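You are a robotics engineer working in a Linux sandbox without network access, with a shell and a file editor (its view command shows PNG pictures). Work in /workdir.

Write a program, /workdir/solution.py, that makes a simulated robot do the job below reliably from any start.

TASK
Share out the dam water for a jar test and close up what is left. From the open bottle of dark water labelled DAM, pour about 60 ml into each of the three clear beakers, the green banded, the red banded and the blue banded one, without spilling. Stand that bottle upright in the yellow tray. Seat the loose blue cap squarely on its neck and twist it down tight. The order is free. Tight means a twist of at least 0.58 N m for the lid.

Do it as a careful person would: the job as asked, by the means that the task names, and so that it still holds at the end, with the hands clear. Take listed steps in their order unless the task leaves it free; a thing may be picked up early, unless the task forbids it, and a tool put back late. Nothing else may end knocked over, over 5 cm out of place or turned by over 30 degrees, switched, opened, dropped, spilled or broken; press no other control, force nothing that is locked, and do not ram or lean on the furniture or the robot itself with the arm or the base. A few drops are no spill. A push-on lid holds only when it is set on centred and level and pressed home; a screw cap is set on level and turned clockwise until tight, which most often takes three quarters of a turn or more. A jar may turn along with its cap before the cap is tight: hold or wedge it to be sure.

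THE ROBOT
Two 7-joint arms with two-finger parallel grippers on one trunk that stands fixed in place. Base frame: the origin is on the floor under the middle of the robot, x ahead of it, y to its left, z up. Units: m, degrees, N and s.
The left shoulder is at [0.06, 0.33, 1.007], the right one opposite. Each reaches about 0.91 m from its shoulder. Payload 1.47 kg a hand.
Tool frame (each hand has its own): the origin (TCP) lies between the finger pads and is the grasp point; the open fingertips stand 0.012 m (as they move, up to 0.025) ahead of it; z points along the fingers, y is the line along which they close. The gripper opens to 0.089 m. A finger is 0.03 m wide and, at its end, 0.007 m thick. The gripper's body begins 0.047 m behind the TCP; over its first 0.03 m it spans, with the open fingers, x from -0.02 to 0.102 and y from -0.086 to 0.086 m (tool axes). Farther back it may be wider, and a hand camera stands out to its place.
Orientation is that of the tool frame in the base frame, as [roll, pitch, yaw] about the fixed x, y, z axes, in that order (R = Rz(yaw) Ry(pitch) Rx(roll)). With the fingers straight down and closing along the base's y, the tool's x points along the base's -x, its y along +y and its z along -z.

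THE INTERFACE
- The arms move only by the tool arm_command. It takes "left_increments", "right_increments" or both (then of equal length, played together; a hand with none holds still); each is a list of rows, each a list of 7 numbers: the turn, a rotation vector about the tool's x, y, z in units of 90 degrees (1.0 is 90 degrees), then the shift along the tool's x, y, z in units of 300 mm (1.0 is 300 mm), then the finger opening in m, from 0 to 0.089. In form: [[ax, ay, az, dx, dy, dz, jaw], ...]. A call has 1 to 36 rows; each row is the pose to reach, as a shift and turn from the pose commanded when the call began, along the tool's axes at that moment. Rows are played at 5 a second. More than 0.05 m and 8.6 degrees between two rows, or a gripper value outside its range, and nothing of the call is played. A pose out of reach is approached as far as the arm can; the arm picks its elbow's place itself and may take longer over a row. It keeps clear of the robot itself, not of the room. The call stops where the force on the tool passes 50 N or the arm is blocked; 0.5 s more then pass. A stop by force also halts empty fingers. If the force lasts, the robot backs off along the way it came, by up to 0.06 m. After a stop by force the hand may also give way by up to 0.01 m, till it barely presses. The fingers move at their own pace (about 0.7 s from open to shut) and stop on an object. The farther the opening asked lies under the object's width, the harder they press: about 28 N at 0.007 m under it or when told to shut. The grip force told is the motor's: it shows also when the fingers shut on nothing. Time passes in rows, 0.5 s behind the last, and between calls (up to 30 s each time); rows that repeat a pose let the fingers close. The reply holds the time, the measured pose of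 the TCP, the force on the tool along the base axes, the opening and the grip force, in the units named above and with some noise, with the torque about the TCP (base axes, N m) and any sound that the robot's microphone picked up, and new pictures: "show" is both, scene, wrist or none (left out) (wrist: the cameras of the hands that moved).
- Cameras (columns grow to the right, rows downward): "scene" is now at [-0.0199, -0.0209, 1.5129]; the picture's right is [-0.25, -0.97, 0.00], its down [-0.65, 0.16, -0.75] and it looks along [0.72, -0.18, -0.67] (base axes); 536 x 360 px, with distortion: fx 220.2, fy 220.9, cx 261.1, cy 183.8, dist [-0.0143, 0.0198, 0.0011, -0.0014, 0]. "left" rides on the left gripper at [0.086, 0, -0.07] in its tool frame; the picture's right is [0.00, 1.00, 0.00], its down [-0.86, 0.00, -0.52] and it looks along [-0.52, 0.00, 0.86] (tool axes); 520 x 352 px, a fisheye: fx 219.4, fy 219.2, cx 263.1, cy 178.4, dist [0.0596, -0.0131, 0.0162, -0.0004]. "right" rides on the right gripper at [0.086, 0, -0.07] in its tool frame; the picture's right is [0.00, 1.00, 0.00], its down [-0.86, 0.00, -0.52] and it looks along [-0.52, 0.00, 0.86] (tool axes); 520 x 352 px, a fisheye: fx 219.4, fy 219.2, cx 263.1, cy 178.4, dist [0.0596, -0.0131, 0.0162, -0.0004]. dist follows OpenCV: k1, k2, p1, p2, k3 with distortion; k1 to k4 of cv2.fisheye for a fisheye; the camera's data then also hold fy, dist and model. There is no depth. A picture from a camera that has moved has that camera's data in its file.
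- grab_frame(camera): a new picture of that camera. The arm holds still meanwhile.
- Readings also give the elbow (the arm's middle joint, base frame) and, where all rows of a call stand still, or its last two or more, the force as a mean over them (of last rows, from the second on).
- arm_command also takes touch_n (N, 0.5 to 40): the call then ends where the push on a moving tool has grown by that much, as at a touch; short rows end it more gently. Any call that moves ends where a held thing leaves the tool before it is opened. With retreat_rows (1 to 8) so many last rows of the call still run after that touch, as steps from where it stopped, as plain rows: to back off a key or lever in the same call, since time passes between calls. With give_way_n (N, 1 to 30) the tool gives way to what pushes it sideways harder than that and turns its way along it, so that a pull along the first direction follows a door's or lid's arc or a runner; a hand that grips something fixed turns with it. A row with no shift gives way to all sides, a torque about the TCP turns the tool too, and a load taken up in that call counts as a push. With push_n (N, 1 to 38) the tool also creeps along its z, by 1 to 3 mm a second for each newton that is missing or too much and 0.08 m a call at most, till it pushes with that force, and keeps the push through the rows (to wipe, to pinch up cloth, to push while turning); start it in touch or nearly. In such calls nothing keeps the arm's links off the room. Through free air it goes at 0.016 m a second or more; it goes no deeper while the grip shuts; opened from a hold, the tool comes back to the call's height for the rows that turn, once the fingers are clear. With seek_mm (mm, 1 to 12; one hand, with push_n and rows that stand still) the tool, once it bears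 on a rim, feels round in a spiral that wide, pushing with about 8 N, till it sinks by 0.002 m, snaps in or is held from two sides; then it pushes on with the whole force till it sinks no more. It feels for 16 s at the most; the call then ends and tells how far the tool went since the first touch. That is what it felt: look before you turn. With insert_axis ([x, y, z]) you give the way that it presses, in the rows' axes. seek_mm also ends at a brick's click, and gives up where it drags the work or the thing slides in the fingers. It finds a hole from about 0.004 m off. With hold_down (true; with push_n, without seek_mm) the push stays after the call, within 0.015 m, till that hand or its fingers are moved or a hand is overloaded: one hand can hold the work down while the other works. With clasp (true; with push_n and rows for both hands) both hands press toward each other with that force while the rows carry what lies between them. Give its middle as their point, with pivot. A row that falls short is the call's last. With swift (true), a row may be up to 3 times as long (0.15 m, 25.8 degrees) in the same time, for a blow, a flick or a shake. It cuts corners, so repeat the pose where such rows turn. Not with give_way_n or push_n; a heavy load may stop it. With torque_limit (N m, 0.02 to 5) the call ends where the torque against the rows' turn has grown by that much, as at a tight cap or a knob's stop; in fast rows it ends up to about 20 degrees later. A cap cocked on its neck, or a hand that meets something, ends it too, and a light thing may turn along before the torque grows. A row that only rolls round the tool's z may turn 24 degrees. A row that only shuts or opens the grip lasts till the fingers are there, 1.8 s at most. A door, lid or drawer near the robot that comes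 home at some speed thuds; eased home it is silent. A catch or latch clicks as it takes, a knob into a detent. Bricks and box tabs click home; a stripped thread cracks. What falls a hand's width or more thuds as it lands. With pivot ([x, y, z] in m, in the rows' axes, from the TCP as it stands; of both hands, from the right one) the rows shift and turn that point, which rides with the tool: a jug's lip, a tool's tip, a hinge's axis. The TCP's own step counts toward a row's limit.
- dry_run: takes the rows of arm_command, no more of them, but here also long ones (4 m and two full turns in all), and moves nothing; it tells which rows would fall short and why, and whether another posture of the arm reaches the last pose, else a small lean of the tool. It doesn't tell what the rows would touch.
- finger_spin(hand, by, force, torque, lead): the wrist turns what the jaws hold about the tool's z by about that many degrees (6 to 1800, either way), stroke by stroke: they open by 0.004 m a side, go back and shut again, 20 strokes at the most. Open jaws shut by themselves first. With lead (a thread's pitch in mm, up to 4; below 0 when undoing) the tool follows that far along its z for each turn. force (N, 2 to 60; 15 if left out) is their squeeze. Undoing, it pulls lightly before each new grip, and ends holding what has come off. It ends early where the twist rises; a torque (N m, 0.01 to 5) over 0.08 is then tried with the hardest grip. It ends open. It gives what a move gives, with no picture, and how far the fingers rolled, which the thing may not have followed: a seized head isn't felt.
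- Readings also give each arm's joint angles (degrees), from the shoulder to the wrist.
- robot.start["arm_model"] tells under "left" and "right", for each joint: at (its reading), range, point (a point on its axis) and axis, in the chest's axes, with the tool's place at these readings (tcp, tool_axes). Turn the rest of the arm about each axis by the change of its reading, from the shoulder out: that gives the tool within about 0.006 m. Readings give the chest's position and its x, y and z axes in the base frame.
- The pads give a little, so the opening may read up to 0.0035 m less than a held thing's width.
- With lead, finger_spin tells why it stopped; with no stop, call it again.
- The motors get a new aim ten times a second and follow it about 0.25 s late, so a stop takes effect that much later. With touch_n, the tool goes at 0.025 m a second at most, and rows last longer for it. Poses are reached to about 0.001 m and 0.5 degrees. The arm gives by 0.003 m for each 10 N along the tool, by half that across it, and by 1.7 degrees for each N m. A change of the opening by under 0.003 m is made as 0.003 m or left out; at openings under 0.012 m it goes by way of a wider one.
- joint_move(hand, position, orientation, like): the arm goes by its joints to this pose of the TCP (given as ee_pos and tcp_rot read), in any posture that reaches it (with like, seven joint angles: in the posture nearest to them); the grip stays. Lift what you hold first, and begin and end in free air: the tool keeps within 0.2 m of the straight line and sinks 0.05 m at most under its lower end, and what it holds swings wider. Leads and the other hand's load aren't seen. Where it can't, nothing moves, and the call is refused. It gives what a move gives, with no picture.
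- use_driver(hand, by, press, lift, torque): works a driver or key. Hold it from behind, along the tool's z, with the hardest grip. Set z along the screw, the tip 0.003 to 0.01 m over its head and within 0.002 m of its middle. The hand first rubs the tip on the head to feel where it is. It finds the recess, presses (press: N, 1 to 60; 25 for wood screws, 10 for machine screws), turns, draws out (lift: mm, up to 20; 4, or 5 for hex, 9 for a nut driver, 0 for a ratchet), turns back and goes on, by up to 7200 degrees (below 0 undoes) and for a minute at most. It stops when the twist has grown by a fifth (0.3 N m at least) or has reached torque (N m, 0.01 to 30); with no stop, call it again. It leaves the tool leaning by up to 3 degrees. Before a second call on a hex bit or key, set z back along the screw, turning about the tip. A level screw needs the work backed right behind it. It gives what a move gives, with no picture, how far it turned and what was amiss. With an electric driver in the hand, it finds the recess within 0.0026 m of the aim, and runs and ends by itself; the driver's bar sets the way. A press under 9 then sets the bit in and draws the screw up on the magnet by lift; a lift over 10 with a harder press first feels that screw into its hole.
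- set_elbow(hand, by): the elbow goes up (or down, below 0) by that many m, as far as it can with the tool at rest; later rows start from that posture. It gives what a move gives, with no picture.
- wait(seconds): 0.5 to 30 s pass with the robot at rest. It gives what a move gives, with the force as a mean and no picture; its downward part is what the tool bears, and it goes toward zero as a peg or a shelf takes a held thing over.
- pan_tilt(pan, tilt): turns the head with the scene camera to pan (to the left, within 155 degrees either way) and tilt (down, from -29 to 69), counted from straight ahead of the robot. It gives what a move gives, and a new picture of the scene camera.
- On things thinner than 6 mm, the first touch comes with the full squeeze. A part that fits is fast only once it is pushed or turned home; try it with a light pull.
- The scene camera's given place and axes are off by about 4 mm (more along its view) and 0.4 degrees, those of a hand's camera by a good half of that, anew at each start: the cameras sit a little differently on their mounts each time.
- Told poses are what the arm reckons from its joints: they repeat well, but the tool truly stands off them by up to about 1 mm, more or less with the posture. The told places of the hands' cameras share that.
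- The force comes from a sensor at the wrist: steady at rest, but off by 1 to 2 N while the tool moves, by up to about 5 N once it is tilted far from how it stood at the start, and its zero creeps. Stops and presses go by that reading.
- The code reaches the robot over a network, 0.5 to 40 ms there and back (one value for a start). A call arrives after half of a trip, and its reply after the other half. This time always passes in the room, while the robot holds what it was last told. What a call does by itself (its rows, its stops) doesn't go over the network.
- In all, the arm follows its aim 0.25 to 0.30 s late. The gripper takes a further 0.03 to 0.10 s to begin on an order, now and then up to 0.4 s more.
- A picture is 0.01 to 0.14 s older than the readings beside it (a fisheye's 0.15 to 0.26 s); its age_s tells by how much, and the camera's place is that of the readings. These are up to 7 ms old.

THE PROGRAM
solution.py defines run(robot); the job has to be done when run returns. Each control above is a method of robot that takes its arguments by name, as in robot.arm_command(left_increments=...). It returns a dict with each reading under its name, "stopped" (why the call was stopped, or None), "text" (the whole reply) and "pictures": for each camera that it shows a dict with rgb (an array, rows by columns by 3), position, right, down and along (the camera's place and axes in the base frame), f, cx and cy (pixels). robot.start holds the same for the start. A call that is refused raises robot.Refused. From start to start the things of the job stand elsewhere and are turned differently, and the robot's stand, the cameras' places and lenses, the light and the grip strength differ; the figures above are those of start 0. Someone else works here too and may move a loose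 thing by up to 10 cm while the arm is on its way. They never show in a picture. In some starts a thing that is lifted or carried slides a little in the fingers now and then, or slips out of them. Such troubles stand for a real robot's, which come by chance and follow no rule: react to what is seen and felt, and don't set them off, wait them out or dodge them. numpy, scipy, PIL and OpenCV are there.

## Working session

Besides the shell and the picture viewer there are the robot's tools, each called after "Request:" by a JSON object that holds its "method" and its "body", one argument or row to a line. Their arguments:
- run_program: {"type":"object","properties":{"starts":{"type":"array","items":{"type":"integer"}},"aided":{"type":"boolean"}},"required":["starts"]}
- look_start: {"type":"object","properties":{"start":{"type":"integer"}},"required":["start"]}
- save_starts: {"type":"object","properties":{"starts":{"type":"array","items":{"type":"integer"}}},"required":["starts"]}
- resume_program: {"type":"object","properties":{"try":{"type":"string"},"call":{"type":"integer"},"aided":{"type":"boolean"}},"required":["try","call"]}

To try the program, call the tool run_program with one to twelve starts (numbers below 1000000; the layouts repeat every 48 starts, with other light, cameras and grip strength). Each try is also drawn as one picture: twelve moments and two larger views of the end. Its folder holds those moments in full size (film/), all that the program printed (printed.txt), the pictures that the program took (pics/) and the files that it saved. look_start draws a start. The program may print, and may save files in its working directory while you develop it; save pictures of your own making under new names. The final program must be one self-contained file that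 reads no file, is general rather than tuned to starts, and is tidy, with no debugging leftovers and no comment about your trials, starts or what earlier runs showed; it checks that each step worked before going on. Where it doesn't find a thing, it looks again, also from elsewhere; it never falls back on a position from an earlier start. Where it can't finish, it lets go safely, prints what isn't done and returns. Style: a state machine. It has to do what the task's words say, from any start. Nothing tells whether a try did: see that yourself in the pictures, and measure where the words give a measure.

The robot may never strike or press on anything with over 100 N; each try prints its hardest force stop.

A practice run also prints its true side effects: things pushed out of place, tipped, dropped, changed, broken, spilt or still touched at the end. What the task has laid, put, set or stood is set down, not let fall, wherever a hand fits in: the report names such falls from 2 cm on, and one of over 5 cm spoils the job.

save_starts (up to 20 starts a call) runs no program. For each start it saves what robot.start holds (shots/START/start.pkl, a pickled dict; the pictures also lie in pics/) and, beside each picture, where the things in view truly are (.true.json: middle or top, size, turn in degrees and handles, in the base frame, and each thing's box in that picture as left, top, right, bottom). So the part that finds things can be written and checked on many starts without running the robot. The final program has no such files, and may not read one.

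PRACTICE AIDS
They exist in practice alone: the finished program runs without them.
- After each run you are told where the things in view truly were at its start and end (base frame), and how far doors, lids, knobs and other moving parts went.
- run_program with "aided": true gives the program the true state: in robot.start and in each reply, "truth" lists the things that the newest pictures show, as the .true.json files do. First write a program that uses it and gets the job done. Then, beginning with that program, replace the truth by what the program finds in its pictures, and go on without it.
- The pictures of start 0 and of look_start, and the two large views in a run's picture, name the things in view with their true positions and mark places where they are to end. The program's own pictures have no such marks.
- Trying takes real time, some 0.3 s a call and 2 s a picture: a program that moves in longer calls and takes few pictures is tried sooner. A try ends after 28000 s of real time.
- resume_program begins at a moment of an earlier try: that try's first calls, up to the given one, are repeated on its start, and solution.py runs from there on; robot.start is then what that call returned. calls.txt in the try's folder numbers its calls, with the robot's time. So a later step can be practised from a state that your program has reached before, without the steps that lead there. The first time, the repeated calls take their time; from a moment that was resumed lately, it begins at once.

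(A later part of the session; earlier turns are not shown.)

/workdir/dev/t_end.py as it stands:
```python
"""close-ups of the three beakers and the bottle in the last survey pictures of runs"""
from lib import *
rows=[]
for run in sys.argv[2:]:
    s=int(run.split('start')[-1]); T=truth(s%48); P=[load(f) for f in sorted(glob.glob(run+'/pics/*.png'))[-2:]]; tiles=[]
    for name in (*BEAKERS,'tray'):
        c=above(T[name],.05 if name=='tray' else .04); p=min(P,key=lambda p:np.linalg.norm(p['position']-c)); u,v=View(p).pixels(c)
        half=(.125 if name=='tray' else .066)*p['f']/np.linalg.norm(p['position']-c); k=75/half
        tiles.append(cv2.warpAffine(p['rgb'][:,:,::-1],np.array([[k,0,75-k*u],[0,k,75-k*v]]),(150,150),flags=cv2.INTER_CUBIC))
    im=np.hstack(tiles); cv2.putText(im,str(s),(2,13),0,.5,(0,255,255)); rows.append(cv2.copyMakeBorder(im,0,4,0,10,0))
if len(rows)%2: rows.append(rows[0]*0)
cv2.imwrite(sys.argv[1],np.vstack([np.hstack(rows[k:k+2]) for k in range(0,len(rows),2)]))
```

View /tmp/m.png

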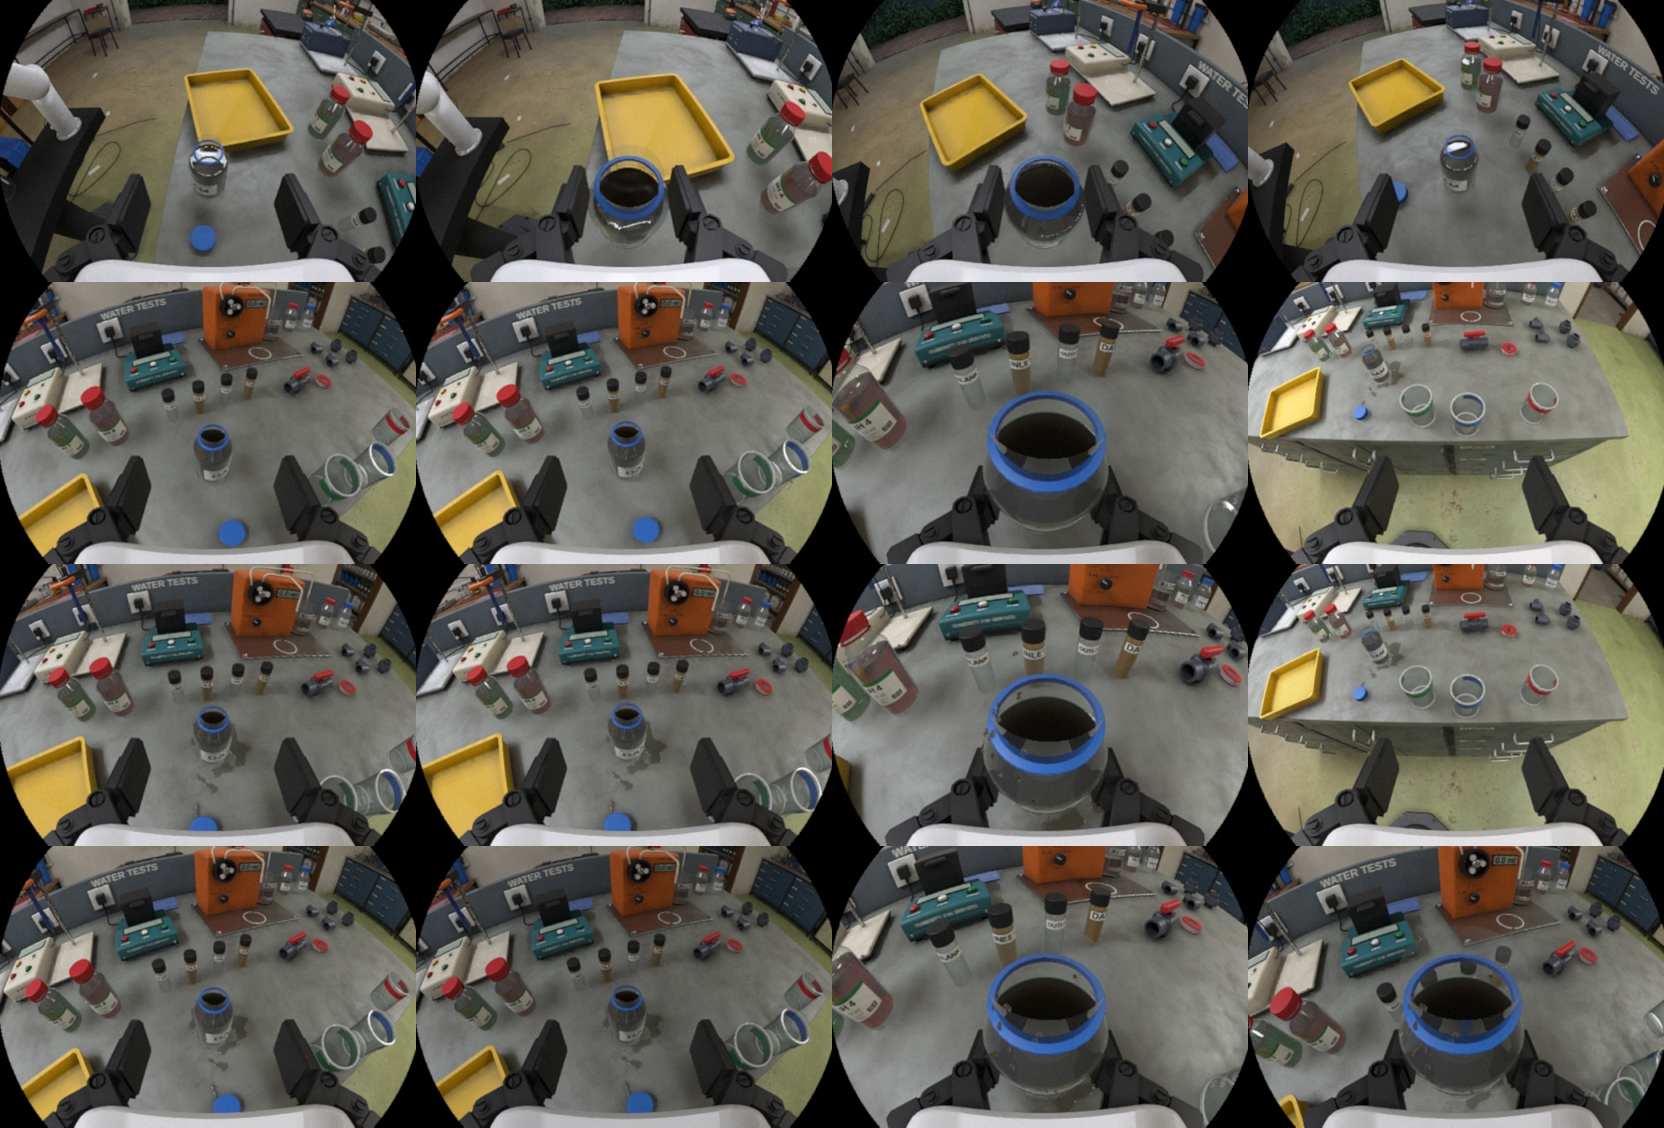

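```bash
cd /workdir/runs/066_start3113; sed -n 1,62p calls.txt | tr '\n' ';'; echo; echo; sed -n 140,250p calls.txt | tr '\n' ';'; echo; cd /workdir/dev; python3 mock.py -v 41; python3 mock.py -v -d 5 | head -60; sed -n '/def seat_cap/,/def recover/p' p5_job.py
```

```text
1 3.9 s joint_move;2 7.8 s joint_move;3 7.9 s grab_frame;4 8.0 s grab_frame;5 13.3 s joint_move;6 15.9 s joint_move;7 15.9 s grab_frame;8 17.6 s arm_command;9 18.8 s arm_command;10 20.4 s arm_command;11 24.7 s joint_move;12 27.3 s joint_move;13 29.9 s joint_move;14 30.0 s grab_frame;15 30.1 s grab_frame;16 35.4 s joint_move;17 37.9 s joint_move;18 37.9 s grab_frame;19 39.5 s arm_command;20 40.7 s arm_command;21 42.3 s arm_command;22 46.7 s joint_move;23 49.3 s joint_move;24 51.9 s joint_move;25 52.0 s grab_frame;26 52.0 s grab_frame;27 56.8 s joint_move;28 59.3 s joint_move;29 59.3 s grab_frame;30 61.0 s arm_command;31 62.2 s arm_command;32 63.8 s arm_command;33 68.2 s joint_move;34 70.8 s joint_move;35 73.4 s joint_move;36 73.4 s grab_frame;37 73.5 s grab_frame;38 78.9 s joint_move;39 81.4 s joint_move;40 81.4 s grab_frame;41 81.9 s dry_run;42 83.8 s arm_command;43 83.9 s grab_frame;44 85.5 s arm_command;45 85.5 s grab_frame;46 88.2 s arm_command;47 88.2 s grab_frame;48 90.3 s arm_command;49 90.4 s grab_frame;50 92.7 s arm_command;51 92.8 s grab_frame;52 93.5 s dry_run;53 93.8 s dry_run;54 94.1 s dry_run;55 100.3 s arm_command;56 100.3 s grab_frame;57 102.2 s arm_command;58 103.2 s arm_command;59 103.3 s grab_frame;60 104.8 s arm_command;61 110.0 s arm_command;62 113.0 s wait;

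140 247.5 s arm_command;141 249.3 s arm_command;142 250.7 s arm_command;143 250.7 s grab_frame;144 250.9 s dry_run;145 255.7 s arm_command;146 260.2 s joint_move;147 260.3 s grab_frame;148 260.7 s dry_run;149 261.7 s arm_command;150 261.8 s grab_frame;151 263.5 s arm_command;152 263.5 s grab_frame;153 266.2 s arm_command;154 266.2 s grab_frame;155 268.3 s arm_command;156 270.9 s arm_command;157 272.4 s arm_command;158 273.6 s arm_command;159 275.8 s arm_command;160 280.2 s joint_move;161 280.8 s dry_run;162 281.8 s arm_command;163 281.8 s grab_frame;164 285.5 s arm_command;165 285.5 s grab_frame;166 287.4 s arm_command;167 294.2 s arm_command;168 295.6 s arm_command;169 298.2 s arm_command;170 298.2 s grab_frame;171 301.5 s joint_move;172 304.1 s joint_move;173 306.7 s joint_move;174 306.8 s grab_frame;175 306.9 s grab_frame;176 311.0 s joint_move;177 313.5 s joint_move;178 313.5 s grab_frame;179 314.2 s dry_run;180 315.8 s arm_command;181 316.8 s arm_command;182 316.8 s grab_frame;183 319.0 s arm_command;184 319.1 s grab_frame;185 321.6 s arm_command;186 321.6 s grab_frame;187 323.7 s arm_command;188 323.8 s grab_frame;189 326.1 s arm_command;190 326.1 s grab_frame;191 330.6 s arm_command;192 331.1 s dry_run;193 334.5 s arm_command;194 334.5 s grab_frame;195 336.3 s arm_command;196 336.6 s dry_run;197 339.6 s arm_command;198 339.7 s grab_frame;199 341.5 s arm_command;200 348.7 s arm_command;201 350.3 s arm_command;202 352.5 s arm_command;203 352.5 s grab_frame;204 357.1 s joint_move;205 359.7 s joint_move;206 362.4 s joint_move;207 362.4 s grab_frame;208 362.5 s grab_frame;209 367.0 s joint_move;210 370.5 s joint_move;211 370.6 s grab_frame;212 371.1 s dry_run;213 372.1 s arm_command;214 372.1 s grab_frame;215 374.3 s arm_command;216 374.3 s grab_frame;217 376.9 s arm_command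;218 376.9 s grab_frame;219 379.0 s arm_command;220 379.1 s grab_frame;221 381.3 s arm_command;222 381.4 s grab_frame;223 383.2 s dry_run;224 384.2 s arm_command;225 384.3 s grab_frame;226 386.2 s arm_command;227 393.0 s arm_command;228 394.6 s arm_command;229 397.0 s arm_command;230 397.1 s grab_frame;231 401.4 s joint_move;232 401.4 s grab_frame;233 402.1 s dry_run;234 403.7 s arm_command;235 406.3 s arm_command;236 406.4 s grab_frame;237 410.4 s arm_command;238 410.5 s grab_frame;239 412.5 s arm_command;240 414.3 s arm_command;241 415.9 s arm_command;242 416.0 s grab_frame;243 416.2 s dry_run;244 424.0 s arm_command;245 425.4 s arm_command;246 430.7 s joint_move;247 430.8 s grab_frame;248 431.2 s dry_run;249 432.2 s arm_command;250 432.3 s grab_frame;
{'bottle': [0.634, 0.128], 'green': [0.662, -0.339], 'red': [0.666, -0.562], 'blue': [0.639, -0.22], 'tray': [0.634, 0.128, 91.0]}
survey
take_bottle
   plan right ('bottle',) -6.22 (array([ 0.769, -0.175]), 22)
pour
   plan right ('green',) -1.3 ('green', -31, 60, 0.0)
   plan right ('red',) -1.5 ('red', -81, 60, 0.0)
   plan right ('blue',) -0.44 ('blue', -49, 60, 0.0)
  the red beaker has 21 ml
  the red beaker has 46 ml
  the red beaker has 60 ml
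   SVLOG right red -81 60 0.0 sv 0.071 step 1.4
pour
   plan right ('green',) -1.29 ('green', -31, 60, 0.0)
   plan right ('blue',) -2.08 ('blue', -49, 60, 0.0)
  the blue beaker has 39 ml
  the blue beaker has 59 ml
   SVLOG right blue -49 60 0.0 sv 0.095 step 1.1
pour
   plan right ('green',) -1.46 ('green', -46, 60, 0.0)
  the green beaker has 39 ml
  the green beaker has 59 ml
   SVLOG right green -46 60 0.0 sv 0.108 step 1.1
pour
set_down
   plan right ('bottle',) -8.97 (array([0.595, 0.37 ]), 22)
take_cap
   plan left ('cap',) -2.28 (array([ 0.63 , -0.101]), 75)
   plan left ('cap',) 0.08 
steady_bottle
   plan right ('bottle',) -5.05 (array([0.595, 0.37 ]), 5)
seat_cap
   plan left ('bottle',) -1.64 (array([0.595, 0.37 ]), 75)
tighten
   plan left ('bottle',) -1.1 (array([0.595, 0.37 ]), 90)
  the cap bears a twist of 1.10 N m
leave_bottle
take_bottle
   plan left ('bottle',) -1.72 (array([0.595, 0.37 ]), 22)
stand_in_tray
   plan left ('bottle',) -0.49 (array([0.634, 0.128]), 22)
survey
Done.

41 Done. takes 2 rec 0 cap left sim 312 cpu 6 worst [(-9.0, 'bottle', 'right'), (-6.2, 'bottle', 'right')]
{'bottle': [0.75, 0.195], 'green': [0.693, -0.032], 'red': [0.75, -0.248], 'blue': [0.612, 0.123], 'tray': [0.675, 0.624, -97.0], 'cap': [0.63, 0.291]}
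survey
take_bottle
   plan left ('bottle',) -1.73 (array([0.698, 0.397]), 22)
pour
   plan left ('green',) -1.53 ('green', 30, 45, 0.0)
   plan left ('red',) -3.38 ('red', -40, 75, 0.0)
   plan left ('blue',) -0.41 ('blue', 39, -60, 0.0)
  the red beaker has 21 ml
  the red beaker has 46 ml
  the red beaker has 60 ml
   SVLOG left red -40 75 0.0 sv 0.043 step 0.7
pour
   plan left ('green',) -1.63 ('green', -75, -60, 0.0)
   plan left ('blue',) -2.52 ('blue', -81, 60, 0.0)
  the blue beaker has 39 ml
  the blue beaker has 59 ml
   SVLOG left blue -81 60 0.0 sv 0.090 step 0.9
pour
   plan left ('green',) -1.44 ('green', -60, -60, 0.0)
  the green beaker has 39 ml
  the green beaker has 59 ml
   SVLOG left green -60 -60 0.0 sv 0.086 step 0.7
pour
set_down
   plan left ('bottle',) None 
  no place to set the bottle down
recover
   plan left ('bottle',) -0.52 (array([0.75 , 0.195]), 22)
survey
take_bottle
   plan left ('bottle',) -1.73 (array([0.75 , 0.195]), 22)
set_down
   plan left ('bottle',) None 
  no place to set the bottle down
recover
   plan left ('bottle',) -0.11 (array([0.75, 0.23]), 22)
survey
take_bottle
   plan left ('bottle',) -1.72 (array([0.75, 0.23]), 22)
set_down
   plan left ('bottle',) None 
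  no place to set the bottle down
recover
   plan left ('bottle',) -0.1 (array([0.75, 0.23]), 22)
survey
take_bottle
   plan left ('bottle',) -1.72 (array([0.75, 0.23]), 22)
set_down
   plan left ('bottle',) None 
  no place to set the bottle down
recover
   plan left ('bottle',) -0.11 (array([0.75 , 0.265]), 22)
survey
take_bottle
   plan left ('bottle',) -1.72 (array([0.75 , 0.265]), 22)
set_down
   plan left ('bottle',) None 
  no place to set the bottle down
recover
    def seat_cap(self):
        """Lower the cap onto the neck and press it on; if it stays on the rim, feel round for the fit."""
        hand = self.capper
        hand.check_grip()
        found = self.come_over(hand, 'bottle', RING_H, SEATED_H, ((hand.grip, 0.0),))
        if found is None:
            return 'seat_cap'
        clear, down = shifted(hand.pose, UP * 0.02), (-UP @ hand.pose.R).tolist()
        hand.move(shifted(found[0], UP * (MOUTH_H - SEATED_H + 0.004)), step=0.005, rest=2)
        hand.feel(SEATED_H - MOUTH_H - 0.010, TOUCH)
        for feeling in ({}, {'seek_mm': 4}):
            hand.play([hand.pose] * 6, push_n=7, insert_axis=down, **feeling)
            hand.has_slid(hand.picture(), least=0.003, depth_share=0.0)     # cap and neck ring merge in the picture
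            if hand.load_height() < SEATED_H + 0.004:
                break
        if hand.load_height() < SEATED_H + 0.004 or hand.feel(0.015, PULL):
            hand.let_go()
            self.cap, self.turned = 'seated', 0.0
        hand.move(clear, step=0.015, within=0.02)
        if self.cap == 'loose':
            return 'seat_cap'
        return 'tighten' if self.cap_grips is CAP_GRIPS else 'leave_bottle'

    def tighten(self):
        """Run the cap down its thread lightly, twist it home, and prove the twist at the wrist."""
        hand = self.capper
        found = self.come_over(hand, 'bottle', SEATED_H + CAP_H, SEATED_H, CAP_GRIPS[:1])
        if found is None:
            return 'tighten'
        hand.move(found[0], step=0.008, rest=2)
        for torque in (SNUG, TWIST, TWIST):
            turned, bound = hand.spin(720, torque=torque)
            self.turned += turned
            if bound and self.turned < LEAST_THREAD:
                return 'unscrew'
            if bound and torque > TIGHT and hand.twists_by(TIGHT + 0.06):
                self.cap = 'tight'
                break
        hand.let_go()
        hand.move(shifted(hand.pose, UP * 0.045), step=0.015, within=0.02)
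        return 'leave_bottle' if self.cap == 'tight' else 'tighten'

    def unscrew(self):
        """Undo a cap that has bound too soon; it is then put down, to be gripped squarely anew."""
        hand = self.capper
        hand.spin(-540)
        if not hand.holds('cap'):
            raise Stuck('the cap does not come off')
        hand.close_on('cap', CAP_GRIPS[0][0])
        self.cap = 'loose'
        return 'recover'

    def leave_bottle(self):
        """Take first the upper hand away from the standing bottle, then the one that steadies it."""
        holder = self.other(self.capper)
        self.back_off(self.capper)
        self.park(self.capper)
        holder.let_go()
        self.back_off(holder)
        return self.next_step()

    def stand_in_tray(self):
        """Stand the closed bottle in the tray; the survey that follows shows whether it is there."""
        hand = self.carrier
        plan = self.plan(hand, self.tray_ways(hand, hand.grip), 'here', OPEN, ('bottle',))
        if plan is None:
            return 'set_down'
        return 'survey' if self.put_down(hand, plan) else 'stand_in_tray'

    def pick_up_fallen(self):
        """Take the bottle where it leans or lies after a fall; it is then put down like any other load."""
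        leaning = see_leaning(self.views, self.room.strip(), self.drum())
        if leaning:
            ways, jaw = list(ways_to_pick_up(leaning, CARRY_GRIPS, range(0, 360, 15))), OPEN
        else:
            ways, jaw = list(ways_to_pick_up(self.find_lying(), FALLEN_GRIPS, (-12, 0, 12))), FALLEN_JAW
        hand = max(self.hands, key=lambda hand: best_worth(self.imagine(hand, ways, jaw)))
        self.park(self.other(hand))
        plan = self.plan_approach(hand, lambda: ways, jaw, ('bottle',))
        high, near, at, lifted = plan.route
        hand.move(high, near, step=0.02)
        if hand.play(between(near, at, 0.003, 1) + [at], touch_n=PULL)['stopped']:
            raise Stuck('the fingers do not get round the fallen bottle')
        hand.close_on('bottle', plan.detail.grip)
        self.room.forget('bottle')
        hand.move(lifted, step=0.015)
        return 'recover'

    def recover(self):
```

```bash
cd /workdir; ls; ls dev; cmp solution.py dev/clean_v10.py && echo same; wc -l solution.py; cd dev; python3 t_end.py /tmp/end.png ../runs/066_start* ; ls -la /tmp/end.png
```

```text
dev
lay.py
mont.py
pics
runs
shots
solution.py
start0
base.py
cam.py
clean_v1.py
clean_v10.py
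clean_v2.py
clean_v3.py
clean_v4.py
clean_v5.py
clean_v6.py
clean_v7.py
clean_v8.py
clean_v9.py
dbg.py
e1.py
e2.py
e3.py
e4.py
e5.py
e6.py
ed.py
edges.json
edges.py
gauges.pkl
iktest.py
kin.py
lg.py
lib.py
lint.py
mall.sh
mk.sh
mkb.sh
mkdev.sh
mkdump.sh
mock.py
p0_head.py
p1_v9.bak
p1_vision.py
p2_model.py
p2_v9.bak
p3_v9.bak
p3_ways.py
p4_hand.py
p5_job.py
p5_v9.bak
plot.py
side.py
side2.py
sv.py
svstat.py
t_2032.py
t_2051.py
t_audit.py
t_b.py
t_blue.py
t_cmp.py
t_drop.py
t_end.py
t_ev.py
t_fall.py
t_fall2.py
t_fall3.py
t_fall4.py
t_fall5.py
t_false.py
t_fill.py
t_g.py
t_g2.py
t_gauge.py
t_gv.py
t_held.py
t_lean.py
t_lean2.py
t_lean3.py
t_look.py
t_lvl.py
t_s4.py
t_s5.py
t_s6.py
t_seat.py
t_side.py
t_slide.py
t_slip.py
t_slip2.py
t_stab.py
t_stab2.py
t_stab3.py
t_survey.py
t_thin.py
t_thin2.py
t_tilt.py
t_tray.py
t_w.py
t_wet.py
t_wide.py
t_x.py
tail_b1.py
tail_b2.py
tail_b3.py
tail_burst.py
tail_cal.py
tail_cock.py
tail_dump.py
tail_fallen.py
tail_log.py
tail_measure.py
tail_model.py
tail_par.py
tail_quiet.py
tail_shift.py
tail_tip.py
tail_unscrew.py
tail_weigh.py
tools.py
truth.py
same
1727 solution.py
-rw-r--r-- 1 agent agent 1436728 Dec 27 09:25 /tmp/end.png
```

```bash
cd /workdir/dev; cat p0_head.py; cat p3_ways.py
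```

```text
"""Share out the dam water into three beakers, cap the bottle and stand it in the tray.

The job is a state machine (class Job).  Things are found in the hand cameras' pictures as
circles of known size, every move is first played through on a model of the arm, and each
share is measured by the water's edge in the beaker while it is poured.

Units: metres, degrees, newtons, millilitres.  Places are in the robot's base frame.
"""
import contextlib
import itertools
import math
from collections import Counter, namedtuple

import cv2
import numpy as np
from scipy.ndimage import gaussian_filter1d
from scipy.spatial.distance import cdist
from scipy.spatial.transform import Rotation

# The job
SHARE = 60.0
TIGHT = 0.58
BEAKERS = ('green', 'red', 'blue')

# The bench and the things on it; heights count from a thing's foot
BENCH = 0.88
WORK_DEPTH = 0.305          # the strip behind the front edge that is free of other equipment
BOTTLE_R, SHOULDER_H = 0.030, 0.093
RING_H = 0.116              # the blue ring on the bottle's neck, as wide as the cap
NECK_R, MOUTH_H = 0.0175, 0.133
CAP_R, CAP_H = 0.021, 0.016
SEATED_H, CLOSED_H = 0.123, 0.120   # the cap's lower edge when set on and when screwed home
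LEAD = 3                            # the thread's pitch in millimetres
BEAKER_R, BEAKER_H = 0.036, 0.090
RIM_R, RIM_H, BAND_H = 0.0352, 0.089, 0.072
WATER_R, WATER_FLOOR = 0.0325, 0.002
THIN_LAYER = 22.0           # less water than this hardly climbs a beaker's wall
TRAY_HALF, TRAY_H, TRAY_FLOOR = np.array([0.13, 0.10]), 0.04, 0.003

# The hands
OPEN = 0.089
MOST_ROWS = 36
SINK = 0.04                 # how far the bottle can slide down between the fingers and still be held
CAMERA = np.array([0.0856, 0.0, -0.0704])
LEFT, UP = np.array([0.0, 1.0, 0.0]), np.array([0.0, 0.0, 1.0])


# --------------------------------------------------------------------------- geometry

Pose = namedtuple('Pose', 'p R')


def turn(axis, degrees):
    """The rotation matrix about a unit axis."""
    return Rotation.from_rotvec(np.asarray(axis, float) * math.radians(degrees)).as_matrix()


def heading(degrees):
    """The level unit vector that points so many degrees left of straight ahead."""
    return np.array([math.cos(math.radians(degrees)), math.sin(math.radians(degrees)), 0.0])


def tool_frame(yaw, dip):
    """Tool axes with the fingers along a heading, dipped below level, the camera on top."""
    level = np.array([[0.0, 0.0, 1.0], [0.0, -1.0, 0.0], [1.0, 0.0, 0.0]])
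    return turn(UP, yaw) @ turn(LEFT, dip) @ level


def above(place, height):
    """The point at a height over the bench."""
    return np.array([place[0], place[1], BENCH + height])


def apart(a, b):
    """The level distance between two places."""
    return math.hypot(a[0] - b[0], a[1] - b[1])


def shifted(pose, by):
    return Pose(pose.p + by, pose.R)


def carried(pose, frame):
    """A pose that is given in a frame, in the axes that the frame itself is given in."""
    return Pose(frame.p + frame.R @ pose.p, frame.R @ pose.R)


def standing(place, height, yaw):
    """The frame of an upright thing whose foot is at a height over the bench."""
    return Pose(above(place, height), turn(UP, yaw))


def lying(place, yaw):
    """The frame of the closed bottle on its side, its cap at a place and pointing along a heading."""
    return Pose(above(place, BOTTLE_R) - heading(yaw) * (CLOSED_H + 0.006), turn(UP, yaw) @ turn(LEFT, 90))


def between(a, b, step, swing):
    """Poses from a (left out) to b, at most `step` metres and `swing` degrees apart."""
    spin = Rotation.from_matrix(a.R.T @ b.R).as_rotvec()
    count = max(1, math.ceil(max(np.linalg.norm(b.p - a.p) / step,
                                 math.degrees(np.linalg.norm(spin)) / swing) - 1e-6))
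    parts = np.arange(1, count + 1) / count
    turns = Rotation.from_rotvec(parts[:, None] * spin).as_matrix()
    return [Pose(a.p + (b.p - a.p) * t, a.R @ r) for t, r in zip(parts, turns)]


def path(route, step, swing):
    """A route's poses with as many between them as the steps need."""
    return [route[0]] + [pose for a, b in zip(route, route[1:]) for pose in between(a, b, step, swing)]


# --------------------------------------------------------------------------- ways of doing the steps

def side_grip(dip, height):
    """The tool's pose in the frame of a bottle that it holds by the body."""
    return Pose(np.array([-0.003, 0.0, height]), tool_frame(0, dip))


def top_grip(lean):
    """The tool's pose in the frame of a cap that it holds from above with its fingertips."""
    frame = tool_frame(0, 90 - lean)
    return Pose(UP * (0.010 + 0.015 * math.sin(math.radians(lean))) - frame[:, 2] * 0.016, frame)


# Grips with their bonuses.  The low, level one keeps the camera out of the other hand's way.
CARRY_GRIPS = ((side_grip(22, 0.062), 0.0), (side_grip(14, 0.062), -0.5), (side_grip(28, 0.066), -0.7))
STEADY_GRIPS = ((side_grip(5, 0.048), 0.0),)
CAP_GRIPS = ((top_grip(0), 0.0), (top_grip(15), -1.5), (top_grip(30), -2.0))
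# Grips on the lying bottle.  One at its foot gets in beside a beaker, but can only lay it down elsewhere.
FALLEN_GRIPS = ((side_grip(15, 0.06), 0.0), (side_grip(0, 0.06), 0.0), (side_grip(0, 0.04), -0.5),
                (side_grip(-15, 0.075), -1.0), (side_grip(-15, 0.018), -5.0), (side_grip(-30, 0.018), -5.5))
CAP_JAW, FALLEN_JAW = 0.062, 0.076
CARRY_H = 0.105         # at this height a load passes over the beakers
FREE_H = 0.21           # and at this one a hand may swing
LOOK_POINT = np.array([0.025, 0.0, 0.085])   # in the tool frame: in full view, also past a held cap
POURING_HAND = np.r_[fingertip_balls(2 * BOTTLE_R), hand_balls(2 * BOTTLE_R)]
PEEK_TILT, GAUGE_TILT = 30, 74

# The water that stays in the bottle at a tilt
TILTS = (40, 46, 52, 58, 61, 64, 67, 70, 73, 76, 79, 82, 85, 88, 91, 94, 99)
KEPT = (284, 277, 268, 254, 246, 235, 221, 204, 181, 156, 130, 104, 79, 56, 35, 17, 0)
DWELL = 2.5             # seconds that a burst stays at its steepest

Grasp = namedtuple('Grasp', 'place grip')
Spout = namedtuple('Spout', 'beaker yaw towards lift')


def kept_at(tilt):
    return float(np.interp(tilt, TILTS, KEPT))


def tilt_keeping(water):
    return float(np.interp(water, KEPT[::-1], TILTS[::-1]))


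def lagging(poured):
    """What the bottle still holds beyond what it keeps, when a burst has poured so much."""
    return 4.0 + 0.2 * poured


def way_in(at, yaw, back, up):
    """The high pose and the near one by which a hand comes to a pose, or leaves it."""
    near = shifted(at, UP * up - heading(yaw) * back)
    return Pose(above(near.p, FREE_H) - heading(yaw) * 0.03, at.R), near


def ways_to_grasp(hand, place, grips, lift):
    """Routes (high, near, at, lifted) that bring the open fingers round the standing bottle.

    A hand that is not to lift it comes from its own side if it can, to leave room for the other one.
    """
    for (grip, bonus), swerve, slope in itertools.product(grips, range(-60, 61, 15), ((0.07, 0.03), (0.04, 0.09))):
        yaw = hand.bearing(place) + swerve
        at = carried(grip, standing(place, 0.0, yaw))
        bonus -= 2 * slope[1] + (0.0 if lift else max(1 + hand.side * yaw / 50, 0))
        yield Way([*way_in(at, yaw, *slope), at, shifted(at, UP * lift)], bonus, Grasp(place, grip))


def ways_to_set(hand, grip, place, floor=0.0, bonus=0.0):
    """Routes (over, at, near, high) that set a load down and leave it."""
    for swerve, slope in itertools.product(range(-60, 61, 15), ((0.07, 0.03), (0.04, 0.09))):
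        yaw = hand.bearing(place) + swerve
        at = carried(grip, standing(place, floor, yaw))
        route = [shifted(at, UP * (CARRY_H - floor)), at, *way_in(at, yaw, *slope)[::-1]]
        yield Way(route, bonus - 2 * slope[1], Grasp(place, grip))


def ways_to_pick_up(frame, grips, rolls):
    """Routes (high, near, at, lifted) that take a leaning or lying bottle from some sides of its axis."""
    for (grip, bonus), roll in itertools.product(grips, rolls):
        at = carried(grip, Pose(frame.p, frame.R @ turn(UP, roll)))
        near = shifted(at, -at.R[:, 2] * 0.06)
        route = [Pose(above(near.p, FREE_H), at.R), near, at, shifted(at, UP * 0.14)]
        yield Way(route, bonus - 2 * abs(at.R[2, 1]), Grasp(frame.p, grip))


def ways_to_lay(hand, grip, place):
    """Routes (over, at, near, high) that, as a last resort, lay the closed bottle down within easy reach."""
    for swerve in range(-90, 91, 30):
        yaw = hand.bearing(place) + swerve
        cap = place + heading(yaw)[:2] * 0.06
        route = [shifted(carried(grip, lying(cap, yaw)), UP * height) for height in (0.12, 0.0, 0.06, 0.17)]
        yield Way(route, -20 * apart(cap, hand.model.points[0]), Grasp(place, grip))


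def ways_from_above(hand, place, top, height, grips):
    """Routes (high, two looks a quarter turn apart, near, at) to a cap's foot at a height.

    In both looks the circle at the height `top` lies at the same point of the tool frame.
    """
    bearing = hand.bearing(place)
    for (grip, bonus), swerve, lean, quarter in itertools.product(grips, range(-90, 91, 15), (0, 12), (-90, 90)):
        at = carried(grip, standing(place, height, bearing + swerve))
        frame = turn(heading(bearing - 90), lean) @ at.R
        first, second = (Pose(above(place, top) - axes @ LOOK_POINT, axes)
                         for axes in (frame @ turn(UP, quarter), frame))
        high = Pose(above(first.p, FREE_H) - heading(bearing) * 0.05, first.R)
        yield Way([high, first, second, shifted(at, UP * 0.025), at], bonus - lean / 40, Grasp(place, grip))


def ways_to_wait(hand, grip, place):
    """Routes that lift the cap and hold it on the hand's own side of the bottle."""
    for (height, inward), aside, short, yaw in itertools.product(((0.16, 0.05), (0.20, 0.05), (0.20, 0.13)),
                                                                 (0.18, 0.24), (0.02, 0.10), range(-60, 61, 30)):
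        clear = Pose(above(hand.pose.p, height) - heading(hand.bearing(hand.pose.p)) * inward, hand.pose.R)
        waiting = carried(grip, standing((place[0] - short, place[1] + hand.side * aside), FREE_H - 0.025, yaw))
        yield Way([shifted(hand.pose, UP * 0.02), clear, waiting], hand.side * yaw / 300, None)


def tipped(grip, place, spout, tilt, high=False):
    """The tool's pose with the bottle tilted and its lip over the middle of the beaker at a place.

    The lip is as low as lets hand and bottle clear the rim; or else high, and drawn back from the beaker.
    """
    towards = heading(spout.towards)
    tip = turn(np.cross(UP, towards), tilt)
    from_lip = carried(grip, Pose(-tip @ (towards * NECK_R + UP * MOUTH_H), tip @ turn(UP, spout.yaw)))
    balls = np.r_[POURING_HAND, load_balls('bottle', grip)]
    from_lip = shifted(from_lip, -towards * (0.04 if high else 0.008))
    centres, reach = from_lip.p + balls[:, :3] @ from_lip.R.T, balls[:, 3] + 0.012
    beside = 0.0 if high else 4 * np.maximum(np.hypot(centres[:, 0], centres[:, 1]) - BEAKER_R - 0.8 * reach, 0)
    height = BEAKER_H + spout.lift + (reach - centres[:, 2] - beside).max()
    return shifted(from_lip, above(place, height))


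def ways_to_pour(hand, grip, beaker, place, last):
    """Routes (upright, peek, then ever steeper) that tip the bottle over a beaker up to a last tilt."""
    bonuses = {45: -0.6, 60: 0.0, 75: -0.2, 90: -1.0}
    for swerve, side, aside, lift in itertools.product(range(-60, 61, 15), (-1, 1), bonuses, (0.0, 0.02)):
        yaw = hand.bearing(place) + swerve
        spout = Spout(beaker, yaw, yaw + side * aside, lift)
        route = [tipped(grip, place, spout, tilt, high=True) for tilt in (0, PEEK_TILT)]
        route += [tipped(grip, place, spout, tilt) for tilt in np.linspace(TILTS[0], last, 7)]
        yield Way(route, bonuses[aside] - 70 * lift, spout)
```

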